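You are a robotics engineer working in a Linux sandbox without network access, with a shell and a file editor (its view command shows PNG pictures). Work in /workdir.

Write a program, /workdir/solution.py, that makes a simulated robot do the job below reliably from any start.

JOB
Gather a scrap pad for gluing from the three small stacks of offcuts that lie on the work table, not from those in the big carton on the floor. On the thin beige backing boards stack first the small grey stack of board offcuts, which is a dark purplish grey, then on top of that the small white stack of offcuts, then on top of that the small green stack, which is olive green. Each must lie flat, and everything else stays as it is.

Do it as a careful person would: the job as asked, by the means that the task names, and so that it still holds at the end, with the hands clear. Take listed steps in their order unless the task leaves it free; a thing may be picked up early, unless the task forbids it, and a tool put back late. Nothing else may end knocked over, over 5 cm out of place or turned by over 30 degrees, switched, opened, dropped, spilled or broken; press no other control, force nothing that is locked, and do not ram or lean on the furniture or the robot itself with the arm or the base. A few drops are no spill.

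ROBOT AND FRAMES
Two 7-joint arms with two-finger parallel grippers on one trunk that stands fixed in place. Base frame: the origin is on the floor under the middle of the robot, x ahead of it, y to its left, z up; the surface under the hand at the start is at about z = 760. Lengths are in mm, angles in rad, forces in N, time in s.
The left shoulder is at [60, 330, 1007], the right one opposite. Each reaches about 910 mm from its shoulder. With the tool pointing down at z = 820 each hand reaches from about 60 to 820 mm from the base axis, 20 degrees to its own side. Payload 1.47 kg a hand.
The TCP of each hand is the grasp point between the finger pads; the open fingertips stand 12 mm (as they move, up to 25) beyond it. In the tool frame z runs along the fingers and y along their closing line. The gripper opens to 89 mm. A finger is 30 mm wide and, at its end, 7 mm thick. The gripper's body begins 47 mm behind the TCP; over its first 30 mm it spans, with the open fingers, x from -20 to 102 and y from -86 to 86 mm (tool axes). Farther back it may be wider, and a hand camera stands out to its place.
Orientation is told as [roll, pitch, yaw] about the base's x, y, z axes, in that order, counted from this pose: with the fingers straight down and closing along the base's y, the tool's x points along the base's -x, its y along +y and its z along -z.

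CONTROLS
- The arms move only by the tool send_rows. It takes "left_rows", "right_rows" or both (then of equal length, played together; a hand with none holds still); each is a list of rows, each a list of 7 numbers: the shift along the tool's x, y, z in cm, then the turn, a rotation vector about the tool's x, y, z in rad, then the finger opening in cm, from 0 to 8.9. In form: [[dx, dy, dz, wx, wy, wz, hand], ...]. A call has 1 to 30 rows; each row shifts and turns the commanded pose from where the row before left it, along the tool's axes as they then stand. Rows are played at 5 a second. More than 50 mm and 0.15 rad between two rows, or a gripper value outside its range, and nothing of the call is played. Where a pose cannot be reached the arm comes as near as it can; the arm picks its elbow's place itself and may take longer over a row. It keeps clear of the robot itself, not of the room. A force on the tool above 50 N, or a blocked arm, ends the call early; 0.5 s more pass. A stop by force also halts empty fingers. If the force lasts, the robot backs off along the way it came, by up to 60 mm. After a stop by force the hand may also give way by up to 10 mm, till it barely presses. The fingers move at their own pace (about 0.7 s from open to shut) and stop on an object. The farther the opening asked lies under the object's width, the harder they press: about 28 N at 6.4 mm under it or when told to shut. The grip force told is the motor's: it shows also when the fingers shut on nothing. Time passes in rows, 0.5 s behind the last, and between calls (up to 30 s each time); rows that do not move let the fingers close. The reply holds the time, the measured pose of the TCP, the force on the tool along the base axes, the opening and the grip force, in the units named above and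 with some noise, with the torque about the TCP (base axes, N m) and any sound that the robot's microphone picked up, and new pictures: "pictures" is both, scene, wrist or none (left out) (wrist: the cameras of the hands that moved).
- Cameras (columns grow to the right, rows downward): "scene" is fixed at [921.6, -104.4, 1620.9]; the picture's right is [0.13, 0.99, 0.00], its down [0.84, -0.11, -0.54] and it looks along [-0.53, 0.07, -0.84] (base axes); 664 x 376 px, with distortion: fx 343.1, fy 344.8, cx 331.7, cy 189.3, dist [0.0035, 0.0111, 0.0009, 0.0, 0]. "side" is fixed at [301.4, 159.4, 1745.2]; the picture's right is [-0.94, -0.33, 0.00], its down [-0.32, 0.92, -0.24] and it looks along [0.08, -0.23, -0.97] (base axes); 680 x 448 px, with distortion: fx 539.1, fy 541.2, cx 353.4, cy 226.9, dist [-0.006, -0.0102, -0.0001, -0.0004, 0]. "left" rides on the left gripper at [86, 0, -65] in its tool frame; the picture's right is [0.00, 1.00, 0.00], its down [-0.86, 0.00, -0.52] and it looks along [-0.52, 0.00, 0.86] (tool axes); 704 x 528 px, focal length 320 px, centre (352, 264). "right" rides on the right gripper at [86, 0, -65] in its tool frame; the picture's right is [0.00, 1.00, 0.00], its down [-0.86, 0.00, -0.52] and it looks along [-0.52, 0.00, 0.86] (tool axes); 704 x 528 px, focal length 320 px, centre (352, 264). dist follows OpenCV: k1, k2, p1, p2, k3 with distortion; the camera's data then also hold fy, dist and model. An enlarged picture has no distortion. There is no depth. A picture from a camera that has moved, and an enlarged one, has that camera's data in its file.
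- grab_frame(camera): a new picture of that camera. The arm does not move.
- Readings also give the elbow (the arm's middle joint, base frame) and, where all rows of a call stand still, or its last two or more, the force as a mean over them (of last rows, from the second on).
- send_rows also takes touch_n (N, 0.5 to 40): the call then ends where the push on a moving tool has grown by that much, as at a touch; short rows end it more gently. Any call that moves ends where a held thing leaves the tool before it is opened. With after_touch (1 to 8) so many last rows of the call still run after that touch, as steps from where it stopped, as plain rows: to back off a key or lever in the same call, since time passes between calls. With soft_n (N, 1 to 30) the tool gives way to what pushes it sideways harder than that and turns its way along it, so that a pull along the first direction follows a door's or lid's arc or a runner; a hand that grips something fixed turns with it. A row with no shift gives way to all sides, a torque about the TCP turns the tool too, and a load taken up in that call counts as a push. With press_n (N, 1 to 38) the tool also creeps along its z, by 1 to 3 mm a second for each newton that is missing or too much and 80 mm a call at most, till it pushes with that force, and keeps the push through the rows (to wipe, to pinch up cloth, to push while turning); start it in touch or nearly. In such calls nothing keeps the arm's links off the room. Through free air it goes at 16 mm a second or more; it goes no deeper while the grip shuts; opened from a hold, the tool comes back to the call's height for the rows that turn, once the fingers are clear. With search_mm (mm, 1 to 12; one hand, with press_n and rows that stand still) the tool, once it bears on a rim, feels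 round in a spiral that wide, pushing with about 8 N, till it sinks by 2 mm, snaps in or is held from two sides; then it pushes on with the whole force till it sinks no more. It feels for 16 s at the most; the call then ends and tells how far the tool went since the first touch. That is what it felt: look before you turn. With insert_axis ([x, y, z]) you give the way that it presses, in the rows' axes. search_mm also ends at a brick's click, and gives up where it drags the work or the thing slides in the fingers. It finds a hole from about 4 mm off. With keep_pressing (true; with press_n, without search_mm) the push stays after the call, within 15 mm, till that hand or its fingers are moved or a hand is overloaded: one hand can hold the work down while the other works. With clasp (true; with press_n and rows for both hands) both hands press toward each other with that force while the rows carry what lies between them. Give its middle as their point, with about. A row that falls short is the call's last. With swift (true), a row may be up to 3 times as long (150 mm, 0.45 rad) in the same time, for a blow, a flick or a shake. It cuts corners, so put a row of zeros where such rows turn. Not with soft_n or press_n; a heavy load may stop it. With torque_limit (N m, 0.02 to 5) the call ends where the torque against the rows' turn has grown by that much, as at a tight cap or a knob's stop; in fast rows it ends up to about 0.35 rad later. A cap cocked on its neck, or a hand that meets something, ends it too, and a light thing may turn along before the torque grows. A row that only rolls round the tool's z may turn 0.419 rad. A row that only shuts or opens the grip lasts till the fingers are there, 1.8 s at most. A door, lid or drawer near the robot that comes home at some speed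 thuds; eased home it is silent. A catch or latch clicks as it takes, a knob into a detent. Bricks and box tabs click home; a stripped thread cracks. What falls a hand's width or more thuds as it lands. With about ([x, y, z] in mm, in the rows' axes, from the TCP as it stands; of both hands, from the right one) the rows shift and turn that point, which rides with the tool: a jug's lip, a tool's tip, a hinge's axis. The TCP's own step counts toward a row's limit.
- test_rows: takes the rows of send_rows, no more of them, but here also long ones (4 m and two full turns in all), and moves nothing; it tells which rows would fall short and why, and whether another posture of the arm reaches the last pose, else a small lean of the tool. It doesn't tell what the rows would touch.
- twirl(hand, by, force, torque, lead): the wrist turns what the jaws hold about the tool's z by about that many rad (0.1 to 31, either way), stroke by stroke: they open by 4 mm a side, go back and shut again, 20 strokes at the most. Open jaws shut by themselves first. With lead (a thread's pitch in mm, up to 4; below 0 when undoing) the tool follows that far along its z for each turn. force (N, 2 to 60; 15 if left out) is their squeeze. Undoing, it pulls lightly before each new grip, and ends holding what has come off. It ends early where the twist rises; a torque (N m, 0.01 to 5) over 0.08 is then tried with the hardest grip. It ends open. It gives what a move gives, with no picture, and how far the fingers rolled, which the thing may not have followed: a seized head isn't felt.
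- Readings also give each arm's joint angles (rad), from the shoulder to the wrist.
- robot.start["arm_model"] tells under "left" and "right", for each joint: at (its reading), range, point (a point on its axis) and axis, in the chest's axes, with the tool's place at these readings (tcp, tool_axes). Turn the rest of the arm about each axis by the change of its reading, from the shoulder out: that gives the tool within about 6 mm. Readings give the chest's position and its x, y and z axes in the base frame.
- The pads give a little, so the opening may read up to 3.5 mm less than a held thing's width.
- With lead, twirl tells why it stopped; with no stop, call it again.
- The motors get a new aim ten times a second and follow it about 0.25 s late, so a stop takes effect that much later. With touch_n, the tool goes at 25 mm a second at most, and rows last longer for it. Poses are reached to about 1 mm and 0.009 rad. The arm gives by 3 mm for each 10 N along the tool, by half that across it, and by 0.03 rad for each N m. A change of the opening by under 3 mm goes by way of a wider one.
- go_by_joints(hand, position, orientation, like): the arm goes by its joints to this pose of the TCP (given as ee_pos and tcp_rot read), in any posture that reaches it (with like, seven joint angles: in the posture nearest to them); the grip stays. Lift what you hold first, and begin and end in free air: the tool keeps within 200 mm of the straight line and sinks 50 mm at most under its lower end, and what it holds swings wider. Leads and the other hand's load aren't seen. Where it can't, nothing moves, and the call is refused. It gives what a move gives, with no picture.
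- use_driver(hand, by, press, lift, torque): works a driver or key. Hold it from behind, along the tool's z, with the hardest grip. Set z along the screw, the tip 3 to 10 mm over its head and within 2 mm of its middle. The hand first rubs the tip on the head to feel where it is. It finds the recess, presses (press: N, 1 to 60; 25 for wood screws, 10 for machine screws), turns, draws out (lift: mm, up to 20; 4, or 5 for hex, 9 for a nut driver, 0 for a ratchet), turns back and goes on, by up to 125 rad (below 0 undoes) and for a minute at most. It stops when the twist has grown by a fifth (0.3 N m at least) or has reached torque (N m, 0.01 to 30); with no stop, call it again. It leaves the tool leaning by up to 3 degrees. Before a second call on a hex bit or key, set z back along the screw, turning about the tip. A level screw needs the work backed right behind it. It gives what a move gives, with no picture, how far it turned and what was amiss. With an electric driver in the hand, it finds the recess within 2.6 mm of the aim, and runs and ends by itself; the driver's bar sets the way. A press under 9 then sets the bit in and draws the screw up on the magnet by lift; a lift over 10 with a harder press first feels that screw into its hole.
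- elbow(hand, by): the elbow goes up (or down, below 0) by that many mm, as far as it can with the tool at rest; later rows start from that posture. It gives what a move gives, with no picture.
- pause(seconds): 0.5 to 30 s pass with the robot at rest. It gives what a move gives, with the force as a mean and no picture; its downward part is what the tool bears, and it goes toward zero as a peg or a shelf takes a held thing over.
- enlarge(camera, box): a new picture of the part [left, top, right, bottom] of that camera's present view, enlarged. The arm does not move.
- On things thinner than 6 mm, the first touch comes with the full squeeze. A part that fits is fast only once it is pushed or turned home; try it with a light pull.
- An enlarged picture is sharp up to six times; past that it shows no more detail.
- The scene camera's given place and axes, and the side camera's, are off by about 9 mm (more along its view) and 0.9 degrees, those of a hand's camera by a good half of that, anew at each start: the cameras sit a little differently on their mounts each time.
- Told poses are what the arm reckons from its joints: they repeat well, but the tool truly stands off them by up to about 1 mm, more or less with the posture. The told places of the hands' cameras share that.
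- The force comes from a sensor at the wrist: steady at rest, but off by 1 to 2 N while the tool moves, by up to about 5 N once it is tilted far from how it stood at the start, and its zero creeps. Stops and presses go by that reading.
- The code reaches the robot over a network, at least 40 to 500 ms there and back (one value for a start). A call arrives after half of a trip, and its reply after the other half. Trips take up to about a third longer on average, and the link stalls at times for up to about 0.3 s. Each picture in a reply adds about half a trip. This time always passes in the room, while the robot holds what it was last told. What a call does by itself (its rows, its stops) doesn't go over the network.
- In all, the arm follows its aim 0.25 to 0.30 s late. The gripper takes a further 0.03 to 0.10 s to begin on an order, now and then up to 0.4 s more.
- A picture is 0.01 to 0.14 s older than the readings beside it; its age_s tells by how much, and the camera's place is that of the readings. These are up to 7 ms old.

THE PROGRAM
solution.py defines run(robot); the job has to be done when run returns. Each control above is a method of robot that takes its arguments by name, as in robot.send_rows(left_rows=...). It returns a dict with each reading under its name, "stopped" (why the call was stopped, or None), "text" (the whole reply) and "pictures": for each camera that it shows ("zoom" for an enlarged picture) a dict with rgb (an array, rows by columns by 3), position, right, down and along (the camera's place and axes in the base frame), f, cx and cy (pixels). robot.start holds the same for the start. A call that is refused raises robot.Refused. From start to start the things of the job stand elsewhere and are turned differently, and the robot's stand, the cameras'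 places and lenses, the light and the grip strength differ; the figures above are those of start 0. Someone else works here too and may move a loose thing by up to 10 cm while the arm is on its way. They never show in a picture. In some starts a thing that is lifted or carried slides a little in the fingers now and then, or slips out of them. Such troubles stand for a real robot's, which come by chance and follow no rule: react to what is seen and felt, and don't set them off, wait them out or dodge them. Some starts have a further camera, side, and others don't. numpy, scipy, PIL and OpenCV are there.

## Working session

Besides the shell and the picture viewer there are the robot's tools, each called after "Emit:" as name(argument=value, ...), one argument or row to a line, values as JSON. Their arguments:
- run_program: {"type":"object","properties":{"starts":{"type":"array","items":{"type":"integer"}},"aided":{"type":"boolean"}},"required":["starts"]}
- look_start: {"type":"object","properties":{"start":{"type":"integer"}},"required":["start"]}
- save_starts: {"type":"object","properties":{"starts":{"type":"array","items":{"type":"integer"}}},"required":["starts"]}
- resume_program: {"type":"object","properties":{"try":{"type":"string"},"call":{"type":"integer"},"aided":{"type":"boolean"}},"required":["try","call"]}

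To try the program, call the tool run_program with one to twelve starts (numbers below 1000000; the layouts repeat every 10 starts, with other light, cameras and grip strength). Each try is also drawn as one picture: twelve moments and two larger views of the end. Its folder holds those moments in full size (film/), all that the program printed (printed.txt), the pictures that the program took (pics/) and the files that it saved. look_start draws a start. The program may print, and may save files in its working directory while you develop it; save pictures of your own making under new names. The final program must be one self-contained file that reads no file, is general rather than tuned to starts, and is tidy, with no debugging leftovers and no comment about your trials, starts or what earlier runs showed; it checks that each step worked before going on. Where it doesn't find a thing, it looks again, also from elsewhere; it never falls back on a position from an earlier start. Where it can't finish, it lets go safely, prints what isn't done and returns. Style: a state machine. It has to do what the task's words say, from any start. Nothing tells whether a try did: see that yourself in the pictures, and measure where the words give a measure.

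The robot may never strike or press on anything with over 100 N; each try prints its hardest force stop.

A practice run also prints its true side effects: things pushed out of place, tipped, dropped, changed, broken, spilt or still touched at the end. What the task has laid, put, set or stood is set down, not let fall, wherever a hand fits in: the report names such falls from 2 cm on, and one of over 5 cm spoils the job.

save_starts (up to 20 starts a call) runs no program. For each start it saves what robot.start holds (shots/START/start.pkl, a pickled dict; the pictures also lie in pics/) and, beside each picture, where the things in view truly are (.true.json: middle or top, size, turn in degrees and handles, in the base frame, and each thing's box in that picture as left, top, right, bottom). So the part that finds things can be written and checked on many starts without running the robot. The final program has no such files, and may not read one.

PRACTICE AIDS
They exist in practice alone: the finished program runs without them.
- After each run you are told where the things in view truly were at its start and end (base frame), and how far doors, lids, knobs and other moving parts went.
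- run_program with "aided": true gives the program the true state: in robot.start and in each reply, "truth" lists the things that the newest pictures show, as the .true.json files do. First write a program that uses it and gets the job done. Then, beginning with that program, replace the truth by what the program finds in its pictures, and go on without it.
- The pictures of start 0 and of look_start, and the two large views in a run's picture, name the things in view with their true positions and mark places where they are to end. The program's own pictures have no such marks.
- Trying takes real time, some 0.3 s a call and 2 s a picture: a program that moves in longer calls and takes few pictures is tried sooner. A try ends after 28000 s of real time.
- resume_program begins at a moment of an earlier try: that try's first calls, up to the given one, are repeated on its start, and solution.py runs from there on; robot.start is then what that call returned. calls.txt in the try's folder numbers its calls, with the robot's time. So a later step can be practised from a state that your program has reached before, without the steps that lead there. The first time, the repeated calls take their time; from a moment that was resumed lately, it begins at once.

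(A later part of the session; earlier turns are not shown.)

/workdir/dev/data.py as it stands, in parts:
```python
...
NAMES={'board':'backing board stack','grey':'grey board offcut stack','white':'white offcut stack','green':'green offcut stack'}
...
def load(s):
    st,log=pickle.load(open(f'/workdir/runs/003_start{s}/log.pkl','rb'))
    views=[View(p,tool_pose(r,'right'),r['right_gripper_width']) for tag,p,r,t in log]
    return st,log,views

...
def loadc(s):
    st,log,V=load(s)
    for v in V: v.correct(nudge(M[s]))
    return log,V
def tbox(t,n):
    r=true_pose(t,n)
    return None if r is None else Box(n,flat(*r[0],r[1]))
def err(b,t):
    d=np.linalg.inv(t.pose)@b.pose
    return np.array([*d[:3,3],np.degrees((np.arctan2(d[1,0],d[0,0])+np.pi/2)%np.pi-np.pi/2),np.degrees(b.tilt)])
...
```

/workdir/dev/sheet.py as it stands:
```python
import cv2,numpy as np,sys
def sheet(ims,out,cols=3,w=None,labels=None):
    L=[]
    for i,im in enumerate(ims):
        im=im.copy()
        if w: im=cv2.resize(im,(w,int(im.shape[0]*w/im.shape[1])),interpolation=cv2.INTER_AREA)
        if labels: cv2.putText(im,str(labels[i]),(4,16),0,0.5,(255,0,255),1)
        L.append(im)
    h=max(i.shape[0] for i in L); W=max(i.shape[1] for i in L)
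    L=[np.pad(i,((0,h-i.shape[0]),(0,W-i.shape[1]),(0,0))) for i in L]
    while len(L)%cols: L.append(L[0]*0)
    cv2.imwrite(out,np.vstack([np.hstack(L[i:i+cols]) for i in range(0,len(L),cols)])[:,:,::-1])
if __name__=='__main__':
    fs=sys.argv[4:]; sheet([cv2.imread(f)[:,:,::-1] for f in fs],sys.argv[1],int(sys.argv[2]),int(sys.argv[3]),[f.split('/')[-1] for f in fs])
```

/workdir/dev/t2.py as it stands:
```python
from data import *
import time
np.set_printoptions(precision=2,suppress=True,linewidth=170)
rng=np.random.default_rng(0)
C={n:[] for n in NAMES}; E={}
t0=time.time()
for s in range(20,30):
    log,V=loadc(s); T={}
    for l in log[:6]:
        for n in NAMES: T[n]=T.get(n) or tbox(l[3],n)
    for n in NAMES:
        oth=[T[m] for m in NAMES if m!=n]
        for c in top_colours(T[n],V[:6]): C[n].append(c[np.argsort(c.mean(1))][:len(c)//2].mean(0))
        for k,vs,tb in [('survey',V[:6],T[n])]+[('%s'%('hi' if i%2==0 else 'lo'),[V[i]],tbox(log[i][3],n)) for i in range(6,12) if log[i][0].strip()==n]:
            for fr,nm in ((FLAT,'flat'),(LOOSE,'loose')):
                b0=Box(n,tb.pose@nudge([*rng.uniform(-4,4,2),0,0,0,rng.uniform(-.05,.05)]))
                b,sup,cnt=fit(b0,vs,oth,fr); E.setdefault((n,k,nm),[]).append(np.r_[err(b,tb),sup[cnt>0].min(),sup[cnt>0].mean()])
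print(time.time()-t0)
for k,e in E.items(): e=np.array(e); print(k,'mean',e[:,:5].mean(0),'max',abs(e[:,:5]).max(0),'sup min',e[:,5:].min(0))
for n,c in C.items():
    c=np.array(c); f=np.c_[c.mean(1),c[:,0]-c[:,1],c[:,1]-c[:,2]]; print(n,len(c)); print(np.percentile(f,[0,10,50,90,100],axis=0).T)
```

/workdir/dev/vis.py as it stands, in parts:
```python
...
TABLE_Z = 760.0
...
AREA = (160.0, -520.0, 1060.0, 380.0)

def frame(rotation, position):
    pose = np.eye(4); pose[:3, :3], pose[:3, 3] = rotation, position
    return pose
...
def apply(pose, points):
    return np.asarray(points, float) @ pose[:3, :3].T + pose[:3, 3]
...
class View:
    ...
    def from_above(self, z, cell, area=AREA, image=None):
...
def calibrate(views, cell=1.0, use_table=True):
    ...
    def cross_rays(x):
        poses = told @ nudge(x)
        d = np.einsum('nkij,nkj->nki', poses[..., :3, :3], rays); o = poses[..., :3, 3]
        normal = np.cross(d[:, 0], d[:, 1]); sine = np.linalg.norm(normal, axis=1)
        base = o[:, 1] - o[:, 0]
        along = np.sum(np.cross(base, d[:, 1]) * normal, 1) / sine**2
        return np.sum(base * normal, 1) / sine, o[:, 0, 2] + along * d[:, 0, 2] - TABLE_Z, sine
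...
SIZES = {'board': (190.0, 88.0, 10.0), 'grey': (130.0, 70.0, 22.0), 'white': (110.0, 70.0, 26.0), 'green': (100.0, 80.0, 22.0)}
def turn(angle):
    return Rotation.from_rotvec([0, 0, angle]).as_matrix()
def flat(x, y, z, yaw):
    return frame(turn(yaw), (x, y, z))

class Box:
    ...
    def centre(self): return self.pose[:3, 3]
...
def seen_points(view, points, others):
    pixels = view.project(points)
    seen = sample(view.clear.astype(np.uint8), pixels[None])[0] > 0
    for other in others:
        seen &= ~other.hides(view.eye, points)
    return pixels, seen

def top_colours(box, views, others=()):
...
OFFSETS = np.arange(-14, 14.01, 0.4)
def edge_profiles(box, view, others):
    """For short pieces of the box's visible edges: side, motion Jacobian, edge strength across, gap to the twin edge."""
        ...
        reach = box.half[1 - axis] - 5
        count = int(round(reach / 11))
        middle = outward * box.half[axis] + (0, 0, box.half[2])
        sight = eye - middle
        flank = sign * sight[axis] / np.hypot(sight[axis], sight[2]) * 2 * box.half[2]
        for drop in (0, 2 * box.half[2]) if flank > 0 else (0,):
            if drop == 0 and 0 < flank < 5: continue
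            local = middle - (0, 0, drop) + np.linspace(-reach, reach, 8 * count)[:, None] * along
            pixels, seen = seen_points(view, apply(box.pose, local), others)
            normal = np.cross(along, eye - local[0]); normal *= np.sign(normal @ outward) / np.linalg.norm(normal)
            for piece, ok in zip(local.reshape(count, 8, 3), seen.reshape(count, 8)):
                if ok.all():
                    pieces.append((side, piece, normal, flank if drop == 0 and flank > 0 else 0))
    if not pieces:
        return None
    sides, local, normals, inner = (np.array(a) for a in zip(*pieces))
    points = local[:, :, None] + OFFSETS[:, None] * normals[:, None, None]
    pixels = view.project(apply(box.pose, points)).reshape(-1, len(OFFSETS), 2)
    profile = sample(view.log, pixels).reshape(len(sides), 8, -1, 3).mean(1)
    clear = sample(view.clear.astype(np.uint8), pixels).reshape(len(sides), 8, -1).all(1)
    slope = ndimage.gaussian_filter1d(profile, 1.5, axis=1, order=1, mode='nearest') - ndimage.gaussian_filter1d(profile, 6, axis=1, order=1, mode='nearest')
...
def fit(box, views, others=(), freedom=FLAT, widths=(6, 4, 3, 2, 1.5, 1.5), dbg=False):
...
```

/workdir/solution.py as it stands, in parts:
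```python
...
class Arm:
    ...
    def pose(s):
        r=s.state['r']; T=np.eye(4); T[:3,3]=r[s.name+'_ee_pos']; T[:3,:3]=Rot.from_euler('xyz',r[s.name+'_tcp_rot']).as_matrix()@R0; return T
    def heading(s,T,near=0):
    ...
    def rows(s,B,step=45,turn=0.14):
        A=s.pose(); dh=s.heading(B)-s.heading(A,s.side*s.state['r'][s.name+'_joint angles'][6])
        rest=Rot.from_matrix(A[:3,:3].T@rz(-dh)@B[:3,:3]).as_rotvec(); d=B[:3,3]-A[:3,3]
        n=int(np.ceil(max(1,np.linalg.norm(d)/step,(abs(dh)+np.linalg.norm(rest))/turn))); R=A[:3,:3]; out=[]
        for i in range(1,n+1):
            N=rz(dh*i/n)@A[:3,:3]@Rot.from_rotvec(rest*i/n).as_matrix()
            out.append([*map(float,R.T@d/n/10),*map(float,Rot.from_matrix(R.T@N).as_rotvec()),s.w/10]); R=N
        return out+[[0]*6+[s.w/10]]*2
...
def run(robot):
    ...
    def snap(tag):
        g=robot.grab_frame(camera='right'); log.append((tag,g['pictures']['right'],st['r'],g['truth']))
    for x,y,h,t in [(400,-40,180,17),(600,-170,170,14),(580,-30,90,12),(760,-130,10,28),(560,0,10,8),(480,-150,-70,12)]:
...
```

View /workdir/dev/a.png

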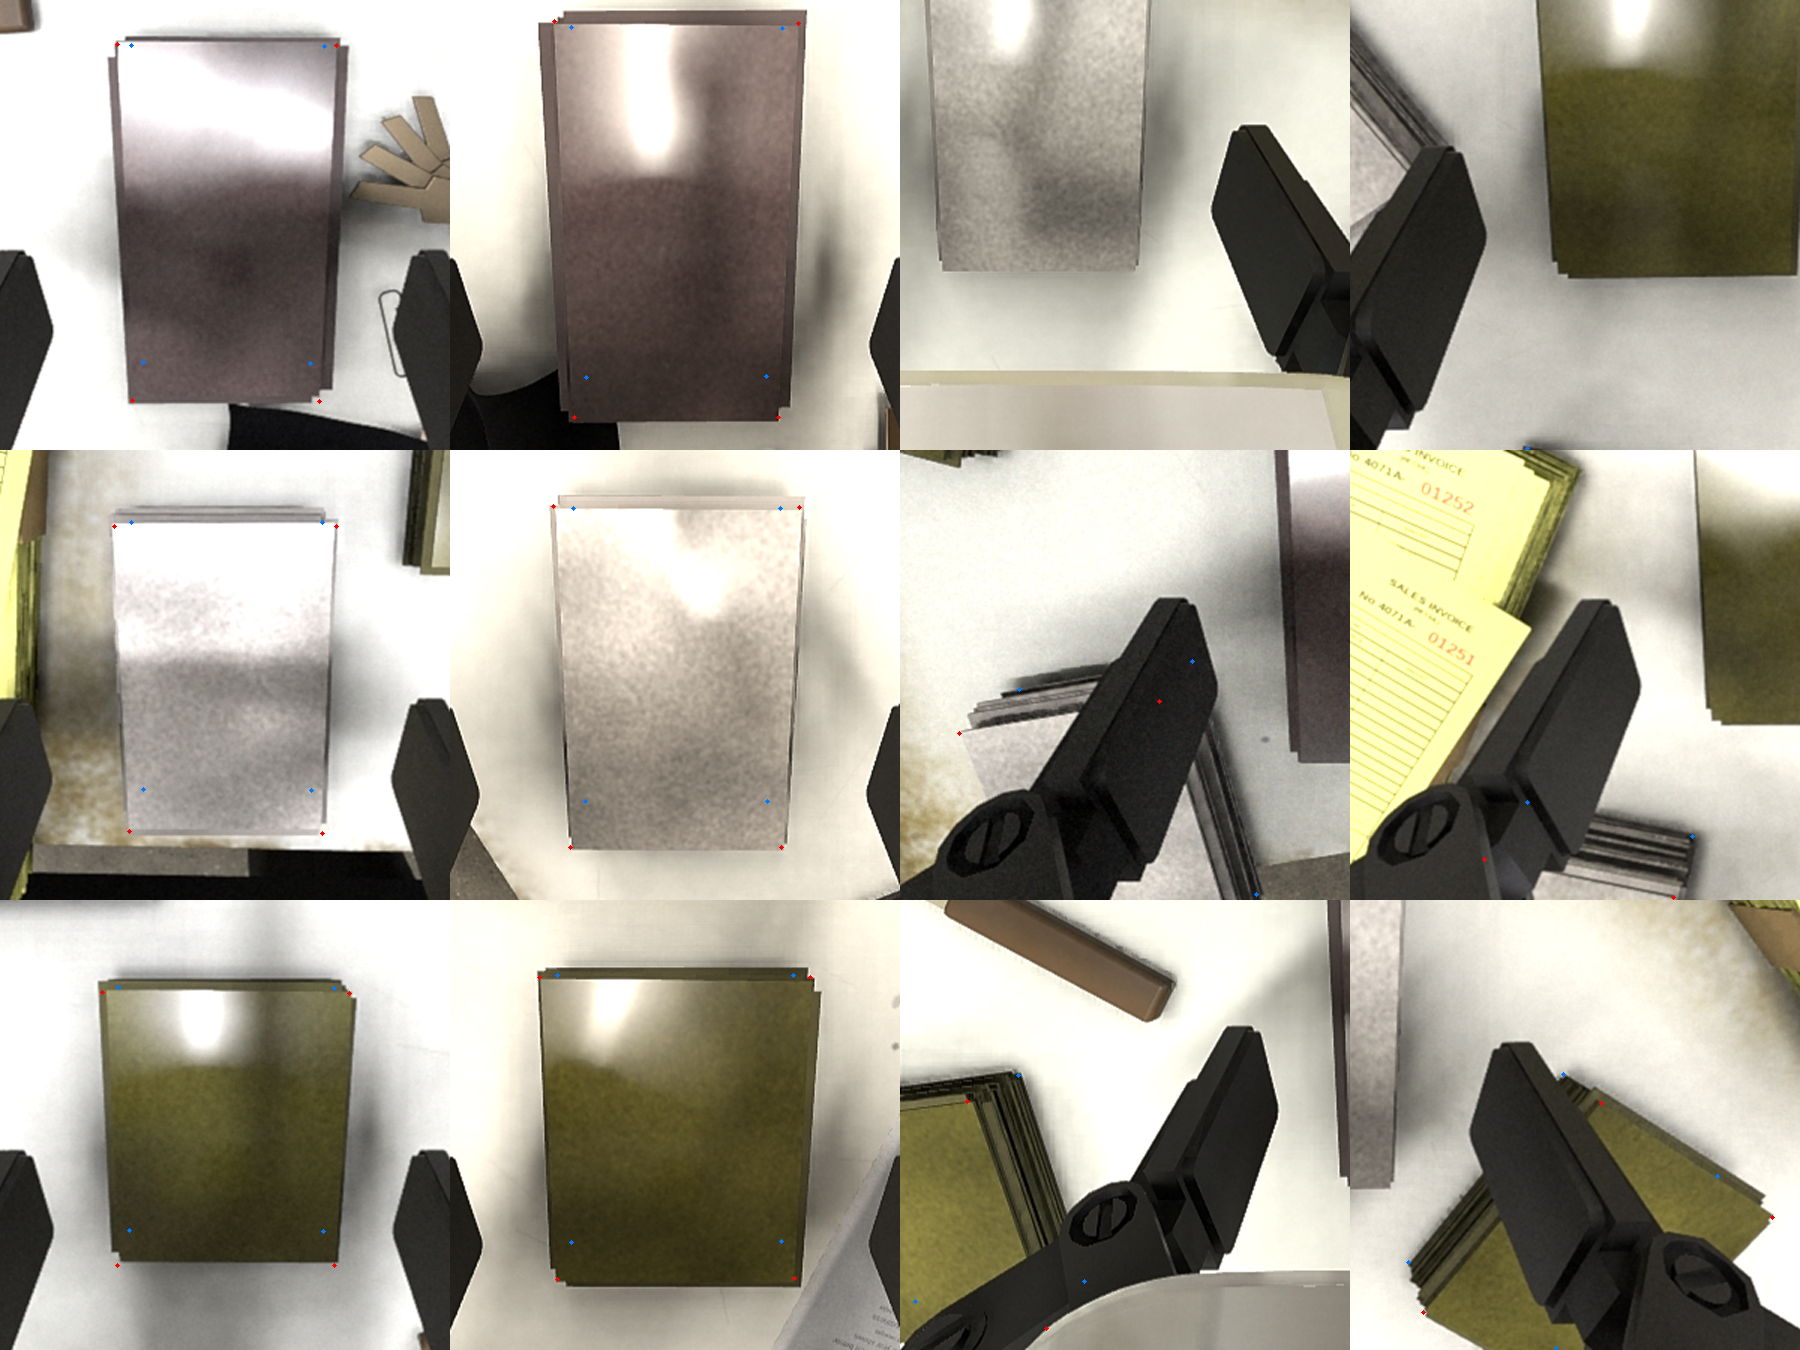

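```bash
cd /workdir/dev; cat > t4.py <<'E'
from data import *
import vis
np.set_printoptions(precision=1,suppress=True,linewidth=170)
R={}
for s in range(20,30):
    log,V=loadc(s)
    for i,v in enumerate(V):
        T={n:tbox(log[i][3],n) for n in NAMES}; T={k:b for k,b in T.items() if b}
        for n,b in T.items():
            p=edge_profiles(b,v,[T[m] for m in T if m!=n])
            if p is None: continue
            sides,J,peaks,inner,dist=p
            eye=apply(np.linalg.inv(b.pose),v.eye)
            w=(peaks/(peaks+.08))**2*np.exp(-.5*(OFFSETS/4)**2); off=w@OFFSETS/(w.sum(1)+1e-9)
            for k in range(len(sides)):
                ax,sg=sides[k]//2,(-1,1)[sides[k]%2]
                near=sg*eye[ax]>b.half[ax]
                kind='inner' if inner[k]>0 else 'bottom' if near else 'top'
                if w[k].sum()>.02: R.setdefault((n,kind,sides[k]),[]).append(off[k])
for n in NAMES:
    for kind in ('top','bottom','inner'):
        print(n,kind,np.array([np.median(R.get((n,kind,k),[np.nan])) for k in range(4)]),np.array([np.std(R.get((n,kind,k),[np.nan])) for k in range(4)]),[len(R.get((n,kind,k),[])) for k in range(4)])
E
python3 t4.py
```

```text
board top [0.1 0.2 0.5 0.9] [0.8 0.6 0.9 0.9] [92, 106, 256, 241]
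board bottom [-0.5 -0.6 -0.6  0.5] [0.7 0.8 1.2 1. ] [131, 94, 157, 173]
board inner [1.7 2.6 1.6 1.9] [0.5 0.4 0.4 0.5] [28, 28, 22, 12]
grey top [2.  0.4 2.1 1.9] [0.9 0.8 0.9 0.7] [144, 145, 216, 228]
grey bottom [ 0.1 -0.4 -0.4 -0.6] [1.2 0.9 1.6 1. ] [82, 73, 166, 130]
grey inner [2.8 3.2 2.3 3.3] [0.7 1.  1.1 0.8] [42, 41, 66, 91]
white top [0.3 1.6 0.9 0.2] [1.1 1.2 0.7 1. ] [106, 126, 209, 246]
white bottom [-0.4 -1.2 -0.6 -0.8] [1.2 1.3 1.1 0.9] [99, 98, 167, 108]
white inner [1.6 3.5 2.6 2.1] [0.5 0.9 0.8 0.4] [46, 51, 126, 54]
green top [0.4 1.8 1.1 1.2] [0.8 0.6 0.7 0.8] [141, 112, 174, 241]
green bottom [-0.7  0.8 -0.9 -0.3] [1.2 1.2 0.8 0.9] [93, 128, 163, 64]
green inner [2.2 3.2 2.6 3. ] [0.6 0.6 0.6 0.4] [46, 35, 94, 25]
```

```bash
cd /workdir/dev; python3 - <<'E'
s=open('vis.py').read()
s=s.replace("""            pixels, seen = seen_points(view, apply(box.pose, local), others)
            normal = np.cross(along, eye - local[0]); normal *= np.sign(normal @ outward) / np.linalg.norm(normal)
""","""            normal = np.cross(along, eye - local[0]); normal *= np.sign(normal @ outward) / np.linalg.norm(normal)
            local += normal * (-0.5 if drop else 2.5 if flank > 0 else FRINGE[box.name])
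            pixels, seen = seen_points(view, apply(box.pose, local), others)
""")
s=s.replace("def turn(angle)","FRINGE = {'board': 0.4, 'grey': 1.7, 'white': 0.8, 'green': 1.1}\ndef turn(angle)")
s+='''
COLOURS = {'board': (0.62, 0.04, 0.13), 'grey': (0.38, 0.05, 0.0), 'white': (0.88, 0.015, 0.0), 'green': (0.38, 0.02, 0.15)}
def colour_match(name, rgb):
    tone = np.stack([rgb.mean(-1), rgb[..., 0] - rgb[..., 1], rgb[..., 1] - rgb[..., 2]], -1)
    return 1 / (1 + np.sum(((tone - COLOURS[name]) / (0.25, 0.035, 0.06)) ** 2, -1) ** 2)

def propose(name, views, level, area=AREA, count=6, cell=2.0):
    length, width, height = SIZES[name]
    field, total, darkest = 0, 0, None
    for view in views:
        image, seen = view.from_above(level + height, cell / 2, area, view.log)
        image = cv2.GaussianBlur(image, (0, 0), 1.2)[::2, ::2]; seen = cv2.erode(seen.astype(np.uint8), np.ones((7, 7)))[::2, ::2] > 0
        gradient = cv2.Sobel(image, -1, 0, 1) + 1j * cv2.Sobel(image, -1, 1, 0)
        square = np.mean(gradient**2, -1)
        field = field + seen * square / (np.abs(square) + 0.15**2)
        total = total + seen
        image = np.where(seen[..., None], image, 9)
        darkest = image if darkest is None else np.where((image.sum(-1) < darkest.sum(-1))[..., None], image, darkest)
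    field = field / (total + 0.3)
    known = (total > 0).astype(np.float32)
    core = (int(45 / cell),) * 2
    colour = cv2.blur((np.exp(darkest) - 0.15) * known[..., None], core) / (cv2.blur(known, core)[..., None] + 1e-4)
    likeness = colour_match(name, colour)
    best, best_yaw = np.zeros(field.shape), np.zeros(field.shape)
    n = int(length / cell) // 2 + 3
    for yaw in np.radians(np.arange(0, 180, 4)):
        along = np.array([np.cos(yaw), np.sin(yaw)]); across = np.array([-along[1], along[0]])
        facing = np.real(field * np.exp(-2j * yaw)).astype(np.float32)
        sides = []
        for response, run, out in ((-facing, along * length, across * width), (facing, across * width, along * length)):
            kernel = np.zeros((2 * n + 1,) * 2, np.float32)
            ends = [tuple(np.round((n + k * 0.45 * run[::-1] / cell) * 16).astype(int)) for k in (-1, 1)]
            cv2.line(kernel, *ends, 1.0, 1, cv2.LINE_8, 4)
            line = cv2.dilate(cv2.filter2D(response, -1, kernel / kernel.sum()), np.ones((3, 3)))
            for k in (-1, 1):
                shift = np.float32([[1, 0, k * out[1] / 2 / cell], [0, 1, k * out[0] / 2 / cell]])
                sides.append(np.clip(cv2.warpAffine(line, shift, line.shape[::-1]), 0, 1) + 0.1)
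        score = np.prod(sides, 0) ** 0.25
        best_yaw[score > best] = yaw; best = np.maximum(best, score)
    best *= 0.15 + likeness
    found = []
    for _ in range(count):
        i, j = np.unravel_index(best.argmax(), best.shape)
        found.append((Box(name, flat(area[0] + i * cell, area[1] + j * cell, level + height / 2, best_yaw[i, j])), best[i, j]))
        cv2.circle(best, (int(j), int(i)), int(14 / cell), 0, -1)
    return found

def looks_like(box, views, others=()):
    colours = top_colours(box, views, others)
    if not colours: return 0.0
    return max(colour_match(box.name, c[np.argsort(c.mean(1))][:len(c) // 2].mean(0)) for c in colours)
'''
open('vis.py','w').write(s)
E
cat > t5.py <<'E'
from data import *
import time
np.set_printoptions(precision=2,suppress=True,linewidth=170)
for s in range(20,30):
    log,V=loadc(s); T={}; t0=time.time(); out=[]
    for l in log[:6]:
        for n in NAMES: T[n]=T.get(n) or tbox(l[3],n)
    for n in NAMES:
        res=[]
        for b,sc in propose(n,V[:6],TABLE_Z):
            b,sup,cnt=fit(b,V[:6]); e=err(b,T[n]); res.append((np.hypot(*e[:2])<5 and abs(e[3])<3,sc,sup.min(),sup.mean(),looks_like(b,V[:6])))
        tr=[r for r in res if r[0]]; fa=[r for r in res if not r[0]]
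        out.append('%s %d T%s F%s'%(n[:5],res[0][0],np.array(tr[0][1:]) if tr else None,np.array(max(fa,key=lambda r:r[2]*r[3]*r[4])[1:]) if fa else None))
    print(s,'%.1fs'%(time.time()-t0),' '.join(out).replace('0.','.'))
E
python3 t5.py; python3 t2.py | grep -v "^ *\[" | cut -c1-140 | grep "loose\|lo'"
```

```text
20 5.0s board 1 T[1.   .96 .98 1.  ] F[.44 .09 .52 1.  ] grey 1 T[1.07 .98 1.   1.  ] F[.48 .19 .62 .99] white 1 T[1.02 .66 .91 1.  ] F[.52 .18 .71 .99] green 1 T[1.14 1.   1.   1.  ] F[.6  .04 .54 1.  ]
21 5.0s board 1 T[.98 1.   1.   1.  ] F[.39 .07 .44 .99] grey 1 T[1.09 1.   1.   1.  ] F[.51 .17 .64 1.  ] white 1 T[1.03 .82 .95 1.  ] F[.44 .17 .59 1.  ] green 1 T[.63 .97 .99 .99] F[.38 .28 .69 .98]
22 4.9s board 1 T[1.05 .77 .92 1.  ] F[.42 .07 .29 1.  ] grey 1 T[1.07 .99 1.   1.  ] FNone white 1 T[.97 .75 .91 1.  ] F[.46 .12 .48 1.  ] green 1 T[.97 .93 .98 1.  ] F[.54 .1  .7  1.  ]
23 5.1s board 1 T[1.05 .97 .99 1.  ] F[.43 .14 .47 1.  ] grey 1 T[.96 .88 .97 1.  ] F[.47 .16 .61 1.  ] white 1 T[.97 .85 .95 1.  ] F[.44 .08 .55 .88] green 1 T[.71 1.   1.   .97] F[.43 .24 .67 .96]
24 5.6s board 1 T[1.1  .98 .99 1.  ] F[.41 .11 .52 1.  ] grey 1 T[1. 1. 1. 1.] F[.39 .34 .61 .81] white 1 T[.98 .8  .94 1.  ] F[.46 .36 .58 .98] green 1 T[.61 1.   1.   1.  ] F[.42 .2  .69 1.  ]
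25 5.5s board 1 T[1.   .99 .99 1.  ] F[.47 .09 .55 1.  ] grey 1 T[1.04 .94 .99 1.  ] FNone white 1 T[1.02 .94 .97 1.  ] F[.43 .36 .61 1.  ] green 1 T[1.15 1.   1.   1.  ] F[.55 .09 .55 1.  ]
26 5.0s board 1 T[1.01 .94 .97 1.  ] F[.38 .04 .48 1.  ] grey 1 T[1.01 1.   1.   .99] F[.49 .12 .57 1.  ] white 1 T[1.01 .82 .91 1.  ] F[.52 .11 .7  1.  ] green 1 T[1.05 1.   1.   1.  ] F[.46 .05 .53 1.  ]
27 4.4s board 1 T[1.04 .9  .96 1.  ] F[.4  .13 .5  1.  ] grey 1 T[1.04 1.   1.   1.  ] F[.45 .11 .69 1.  ] white 1 T[1.   .84 .96 1.  ] F[.5  .2  .68 .64] green 1 T[1.1 1.  1.  1. ] F[.45 .04 .55 .99]
28 4.4s board 1 T[.96 .62 .87 1.  ] F[.42 .09 .52 1.  ] grey 1 T[1.08 .99 1.   1.  ] FNone white 1 T[.93 .59 .84 1.  ] F[.51 .08 .48 1.  ] green 1 T[1.09 .99 1.   1.  ] F[.55 .11 .69 1.  ]
29 4.6s board 1 T[1.06 .95 .99 1.  ] F[.53 .15 .64 1.  ] grey 1 T[1.03 .92 .98 1.  ] F[.41 .35 .63 1.  ] white 1 T[.97 .91 .96 1.  ] F[.44 .17 .51 1.  ] green 1 T[1.09 1.   1.   1.  ] F[.53 .27 .64 1.  ]
('board', 'survey', 'loose') mean [ 0.    0.57 -0.62  0.06  1.04] max [1.06 1.87 1.88 0.45 1.59] sup min [0.61 0.87]
('grey', 'survey', 'loose') mean [-1.48  0.19 -0.65  0.08  3.44] max [ 2.79  1.13  2.59  0.75 10.38] sup min [0.88 0.97]
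('grey', 'hi', 'loose') mean [-1.09 -0.35  6.63  0.73  6.33] max [ 5.54  1.61 14.09  2.06 15.36] sup min [0.93 0.98]
('grey', 'lo', 'flat') mean [-1.4  -0.27  0.    0.69  0.  ] max [3.09 1.52 0.   1.56 0.  ] sup min [0.83 0.96]
('grey', 'lo', 'loose') mean [-0.73 -0.82  4.37  0.69  4.13] max [3.06 2.15 6.38 1.24 8.14] sup min [0.81 0.95]
('white', 'survey', 'loose') mean [ 0.76 -0.44  0.47  0.72  4.66] max [ 2.14  2.44  5.96  3.42 11.49] sup min [0.59 0.84]
('white', 'hi', 'loose') mean [ 0.07 -0.9   2.33  0.09  5.33] max [ 1.23  3.38 15.66  0.67 13.73] sup min [0.43 0.84]
('white', 'lo', 'flat') mean [ 0.27 -0.3  -0.    0.19  0.  ] max [1.48 1.08 0.   0.93 0.  ] sup min [0.65 0.91]
('white', 'lo', 'loose') mean [-0.1  -0.46  1.23  0.45  3.28] max [ 1.13  2.88 12.24  3.45 10.85] sup min [0.64 0.91]
('green', 'survey', 'loose') mean [ 1.11  0.15 -0.35 -0.07  1.3 ] max [2.31 1.26 1.5  0.62 2.5 ] sup min [0.93 0.98]
('green', 'hi', 'loose') mean [ 0.91  0.16  1.97 -0.24  1.27] max [3.7  0.97 3.97 0.73 1.64] sup min [1. 1.]
('green', 'lo', 'flat') mean [ 1.29  0.45  0.   -0.29  0.  ] max [3.04 1.25 0.   0.79 0.  ] sup min [1. 1.]
('green', 'lo', 'loose') mean [ 0.52  0.44  1.53 -0.19  1.51] max [3.53 1.18 2.97 0.72 3.04] sup min [1. 1.]
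```

```bash
cd /workdir/dev; cat >> vis.py <<'E'

CELL = 4.0
def relief(views):
    levels = np.arange(0, 140, 5.0)
    costs = []
    for level in levels:
        images, seen = zip(*(v.from_above(TABLE_Z + level, CELL / 2, image=v.log) for v in views))
        cost, pairs = 0, 0
        for i, j in itertools.combinations(range(len(views)), 2):
            both = (seen[i] & seen[j]).astype(np.float32)
            difference = cv2.GaussianBlur(images[i] - images[j], (0, 0), 1)
            fine = difference - 0.7 * cv2.GaussianBlur(difference, (0, 0), 6)
            cost = cost + both * np.minimum(np.abs(fine).mean(-1), 0.12)
            pairs = pairs + both
        costs.append(cv2.GaussianBlur((cost + 0.03) / (pairs + 0.5), (0, 0), 4)[::2, ::2] + 0.00012 * level)
        if level == 0:
            tones = np.where(np.array(seen)[..., None], np.exp(images) - 0.15, np.nan)[:, ::2, ::2]
            bare = ((tones.mean(-1) > 0.62) & (np.ptp(tones, axis=-1) < 0.09)).any(0)
    heights = levels[np.argmin(costs, 0)]
    return ndimage.median_filter(heights, 3), bare
E
cat > t6.py <<'E'
from data import *
from sheet import sheet
import time
ims=[]
for s in (20,21,27):
    log,V=loadc(s); t=time.time(); H,bare=relief(V[:6]); print(time.time()-t)
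    o=[v.from_above(TABLE_Z,2) for v in V[:6]]
    im=np.nan_to_num(np.nanmedian([np.where(m[...,None],i,np.nan) for i,m in o],0)).astype(np.uint8)
    up=lambda a:cv2.resize(a,None,fx=2,fy=2,interpolation=cv2.INTER_NEAREST)
    ims+=[im,up(cv2.applyColorMap((H*1.9).astype(np.uint8),cv2.COLORMAP_JET)[:,:,::-1]),up(np.repeat(bare[...,None],3,2).astype(np.uint8)*255)]
sheet(ims,'a.png',3)
E
python3 -W ignore t6.py
```

```text
3.9996566772460938
4.0562286376953125
4.1253437995910645
```

View /workdir/dev/a.png

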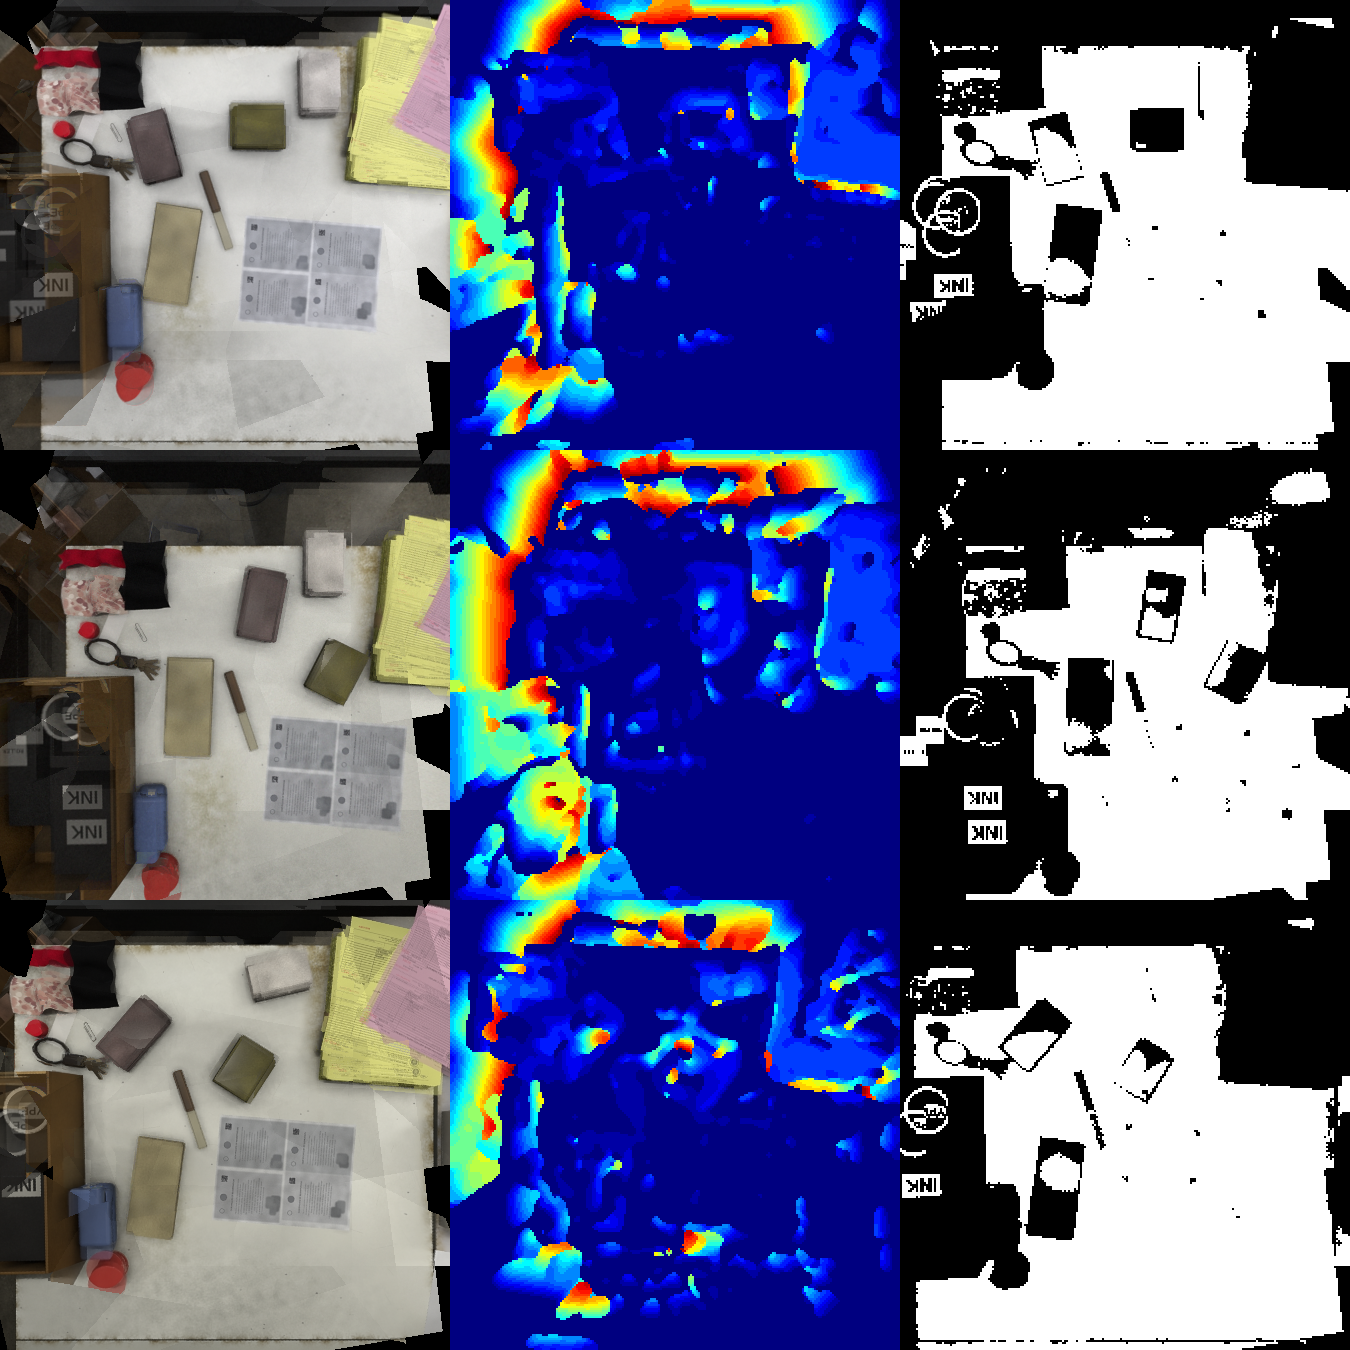

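```bash
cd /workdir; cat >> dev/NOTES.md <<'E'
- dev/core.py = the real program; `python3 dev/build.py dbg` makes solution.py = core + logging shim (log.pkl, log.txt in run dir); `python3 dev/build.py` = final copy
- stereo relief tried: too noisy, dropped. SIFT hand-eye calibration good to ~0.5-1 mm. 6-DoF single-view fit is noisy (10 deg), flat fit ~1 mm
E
cat > dev/core.py <<'E'
"""Stack the grey, white and green offcuts, in that order, on the backing boards.

A hand camera tours the table and is calibrated from those pictures. The four things are found as
boxes of known size and colour. Each stack is then looked at from close by, gripped across its
width, carried low, set down by touch and inspected. Lengths are in mm, angles in rad.
"""
import itertools
from collections import namedtuple
from enum import Enum, auto

import cv2
import numpy as np
from scipy import ndimage
from scipy.optimize import least_squares, linprog
from scipy.spatial.transform import Rotation

# size: length, width, height. tone: brightness, red - green and green - blue, with the table as 1.
# fringe: how far the ragged sheets stand out of the size.
Look = namedtuple("Look", "size tone fringe")
THINGS = {
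    "backing": Look((190.0, 88.0, 10.0), (0.62, 0.04, 0.13), 0.4),
    "grey": Look((130.0, 70.0, 22.0), (0.38, 0.05, 0.0), 1.7),
    "white": Look((110.0, 70.0, 26.0), (0.88, 0.015, 0.0), 0.8),
    "green": Look((100.0, 80.0, 22.0), (0.38, 0.02, 0.15), 1.1),
}
ORDER = list(THINGS)

TABLE_Z = 760.0
AREA = (160.0, -520.0, 1080.0, 400.0)  # the part of the table that is searched: x0, y0, x1, y1
MAP_CELL = 3.0

OPEN = 89.0
FINGERS_DOWN = np.diag([-1.0, 1.0, -1.0])
TOOL_LENGTH, WRIST_OFFSET, ARM_LENGTH = 247.0, 76.0, 643.0

TRAVEL_Z = 900.0  # an empty hand passes over everything on the table at this height
TOUR_Z = 1060.0
# The right hand's tour (x, y, heading, lean; angles in degrees). The left hand's is its mirror image.
TOUR = [(400, -40, 180, 17), (600, -170, 170, 14), (580, -30, 90, 12),
        (760, -130, 10, 28), (560, 0, 10, 8), (480, -150, -70, 12)]
TIP_CLEARANCE = 4.0  # of the shut fingertips over the underside of a stack
CARRY_HEIGHT = 42.0  # of a carried stack's underside over the table
PASSING_GAP = 14.0  # between a carried stack and the stacks it passes over
TOUCH_N = 5.0
MAX_SURVEYS, MAX_PLANS = 12, 30


# ---------------------------------------------------------------- geometry

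def frame(rotation, position):
    pose = np.eye(4)
    pose[:3, :3], pose[:3, 3] = rotation, position
    return pose


def nudge(vector):
    """The pose made of a shift and a rotation vector."""
    return frame(Rotation.from_rotvec(vector[3:]).as_matrix(), vector[:3])


def level_pose(x=0.0, y=0.0, z=0.0, yaw=0.0):
    cos, sin = np.cos(yaw), np.sin(yaw)
    return np.array([[cos, -sin, 0, x], [sin, cos, 0, y], [0, 0, 1, z], [0, 0, 0, 1]])


def raised(pose, height):
    return level_pose(z=height) @ pose


def apply(pose, points):
    return np.asarray(points, float) @ pose[:3, :3].T + pose[:3, 3]


def wrap(angle):
    return (angle + np.pi) % (2 * np.pi) - np.pi


def tool_pose(position, heading, lean):
    """Heading is the way that the camera's side of the hand faces; the fingers lean that way too."""
    return frame(Rotation.from_euler("ZY", [heading + np.pi, lean]).as_matrix() @ FINGERS_DOWN, position)


def tip_reach(opening):
    """How far the fingertips, which swing on links, stand beyond the TCP."""
    return np.sqrt(55.0 ** 2 - (35.5 - (OPEN - opening) / 2) ** 2) - 30.0


class Box:
    """One of the four things, with its length along the x of its pose."""

    def __init__(self, name, pose):
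        self.name, self.pose = name, pose
        self.half = np.array(THINGS[name].size) / 2
        self.centre = pose[:3, 3]
        self.yaw = np.arctan2(pose[1, 0], pose[0, 0])
        self.tilt = np.arccos(min(1.0, pose[2, 2]))
        self.bottom, self.top = self.centre[2] - self.half[2], self.centre[2] + self.half[2]

    def local(self, points):
        return (points - self.centre) @ self.pose[:3, :3]

    def covers(self, points, margin=0.0):
        """Which points lie over or under the box."""
        return np.all(np.abs(self.local(points)[..., :2]) < self.half[:2] + margin, axis=-1)

    def hides(self, eye, points):
        """Which points the box hides from the eye."""
        start = self.local(eye)
        way = self.local(points) - start + 1e-9
        crossings = (np.array([-1, 1])[:, None, None] * (self.half + (2.5, 2.5, -0.5)) - start) / way
        enter, leave = crossings.min(0).max(-1), crossings.max(0).min(-1)
        return (enter < leave) & (enter < 1)

    def grid(self, inset, z):
        """Points spread over the top (z = 1) or the underside (z = -1)."""
        x, y = self.half[:2] - inset
        return apply(self.pose, np.mgrid[-x:x:17j, -y:y:9j, z:z:1j].reshape(3, -1).T * (1, 1, self.half[2]))

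    def lies_on(self, base):
        """Whether the box lies flat on the base, and near its middle."""
        x, y, _ = np.abs(base.local(self.centre))
        along = 10 + base.half[0] - self.half[0]
        return x < along and y < 12 and abs(self.bottom - base.top) < 3 and self.tilt < np.radians(2)

    def settled(self, others):
        """The box as it would come to rest here, on the table and on the others."""
        level = Box(self.name, level_pose(*self.centre, self.yaw))
        points = level.grid(4, -1)
        ground = np.full(len(points), TABLE_Z)
        for other in others:
            ground = np.maximum(ground, np.where(other.covers(points), other.top, TABLE_Z))
        plane = np.c_[np.ones(len(points)), level.local(points)[:, :2]]
        z, slope_x, slope_y = linprog([1, 0, 0], A_ub=-plane, b_ub=-ground, bounds=(None, None)).x
        rest = nudge([0, 0, 0, np.arctan(slope_y), -np.arctan(slope_x), 0])
        return Box(self.name, level_pose(*self.centre[:2], z + self.half[2], self.yaw) @ rest)


# ---------------------------------------------------------------- pictures

def sample(image, pixels):
    return cv2.remap(image, pixels.astype(np.float32), None, cv2.INTER_LINEAR)


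class View:
    """A hand camera's picture, with colours relative to the table and the hand masked out."""

    def __init__(self, picture, tool, opening, mount):
        axes = np.column_stack([picture[key] for key in ("right", "down", "along")])
        self.told = frame(Rotation.from_matrix(axes).as_matrix(), picture["position"])
        self.lens = np.array([[picture["f"], 0, picture["cx"] - 0.5],
                              [0, picture["f"], picture["cy"] - 0.5], [0, 0, 1]])
        self.rgb = np.asarray(picture["rgb"], np.uint8)
        self.tool, self.opening = tool, opening
        pixels = self.rgb[::4, ::4].reshape(-1, 3).astype(np.float32)
        plain = pixels[np.ptp(pixels, axis=1) <= 0.2 * pixels.max(1)]
        bright = plain[plain.mean(1) >= 0.75 * np.percentile(plain.mean(1), 97)]
        self.colour = self.rgb / np.maximum(np.median(bright, axis=0), 1)
        self.log = np.log(self.colour + 0.15)
        self.set_mount(mount)

    def set_mount(self, mount):
        """Mount is the camera's true pose within its told one, or None while that is unknown."""
        pose = self.told if mount is None else self.told @ mount
        self.eye = pose[:3, 3]
        self.projection = self.lens @ np.linalg.inv(pose)[:3]
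        gap, tip = self.opening / 2, tip_reach(self.opening)
        finger = [(15, gap, tip), (15, gap + 8, tip), (16, gap, -47), (16, gap + 22, -47)]
        links = [(18, gap, tip - 55), (18, gap + 35, tip - 55), (18, 0, -47), (18, 86, -47)]
        body = [(24, 0, -44), (24, 60, -44), (36, 0, -66), (36, 60, -66)]
        hand = np.zeros(self.rgb.shape[:2], np.uint8)
        for part, side in itertools.product((finger, links, body), (-1, 1)):
            corners = apply(self.tool, [(k * x, side * y, z) for x, y, z in part for k in (-1, 1)])
            cv2.fillConvexPoly(hand, cv2.convexHull(self.project(corners).astype(np.int32)), 1)
        hand[[0, -1]] = hand[:, [0, -1]] = 1
        self.clear = 1 - cv2.dilate(hand, np.ones((51, 51) if mount is None else (11, 11), np.uint8))

    def project(self, points):
        image = apply(self.projection, points)
        return image[..., :2] / np.maximum(image[..., 2:], 1.0)

    def sees(self, points, others):
        seen = sample(self.clear, self.project(points)[None])[0] > 0
        for other in others:
            seen &= ~other.hides(self.eye, points)
        return seen

    def homography(self, z, cell, area):
        return self.projection @ np.array([[0, cell, area[0]], [cell, 0, area[1]], [0, 0, z], [0, 0, 1]])

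    def from_above(self, image, z, cell, area=AREA):
        """The image laid on the plane at height z (rows along x, columns along y), and where it is valid."""
        matrix = self.homography(z, cell, area)
        size = round((area[3] - area[1]) / cell), round((area[2] - area[0]) / cell)
        flags = cv2.INTER_LINEAR | cv2.WARP_INVERSE_MAP
        ahead = matrix[2, 0] * np.arange(size[0]) + matrix[2, 1] * np.arange(size[1])[:, None] + matrix[2, 2] > 0
        seen = cv2.warpPerspective(self.clear, matrix, size, flags=flags) * ahead
        return cv2.warpPerspective(image, matrix, size, flags=flags, borderMode=cv2.BORDER_REPLICATE), seen


def matched_rays(views):
    """Features that two views share: both views' told poses and both rays in camera axes."""
    sift = cv2.SIFT_create(3000, contrastThreshold=0.015)
    features = []
    for view in views:
        image, seen = view.from_above(cv2.cvtColor(view.rgb, cv2.COLOR_RGB2GRAY), TABLE_Z, 1.0)
        keys, descriptors = sift.detectAndCompute(image, cv2.erode(seen, np.ones((15, 15))))
        if len(keys) > 1:
            spots = np.array([(key.pt[0] - 0.25, key.pt[1] - 0.25, 1) for key in keys])
            rays = spots @ (np.linalg.inv(view.lens) @ view.homography(TABLE_Z, 1.0, AREA)).T
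            features.append((view.told, spots, rays / np.linalg.norm(rays, axis=1, keepdims=True), descriptors))
    poses, rays = [], []
    for (pose_a, spots_a, rays_a, a), (pose_b, spots_b, rays_b, b) in itertools.combinations(features, 2):
        for best, second in cv2.BFMatcher().knnMatch(a, b, k=2):
            i, j = best.queryIdx, best.trainIdx
            if best.distance < 0.75 * second.distance and np.linalg.norm(spots_a[i] - spots_b[j]) < 60:
                poses.append((pose_a, pose_b))
                rays.append((rays_a[i], rays_b[j]))
    return np.array(poses), np.array(rays)


def calibrate(views):
    """The camera's mount that makes matched rays meet, most of them on the table; None if too few do."""
    told, rays = matched_rays(views)
    if len(rays) < 150:
        return None
    spread = np.array([5, 5, 5, 0.01, 0.01, 0.01])

    def residuals(mount, table_weight):
        poses = told @ nudge(mount)
        ways, eyes = np.einsum("nkij,nkj->nki", poses[..., :3, :3], rays), poses[..., :3, 3]
        normal, baseline = np.cross(ways[:, 0], ways[:, 1]), eyes[:, 1] - eyes[:, 0]
        sine = np.linalg.norm(normal, axis=1) + 1e-9
        depth = np.sum(np.cross(baseline, ways[:, 1]) * normal, 1) / sine ** 2
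        height = eyes[:, 0, 2] + depth * ways[:, 0, 2] - TABLE_Z
        return np.r_[np.sum(baseline * normal, 1) / sine, table_weight * height * sine, mount / spread]

    mount = np.zeros(6)
    for scale, table_weight in ((4.0, 0), (1.0, 0), (0.6, 1)):
        mount = least_squares(residuals, mount, args=(table_weight,), loss="cauchy", f_scale=scale, x_scale=spread).x
    meeting = np.abs(residuals(mount, 0)[:len(rays)]) < 1
    return nudge(mount) if meeting.mean() > 0.5 else None


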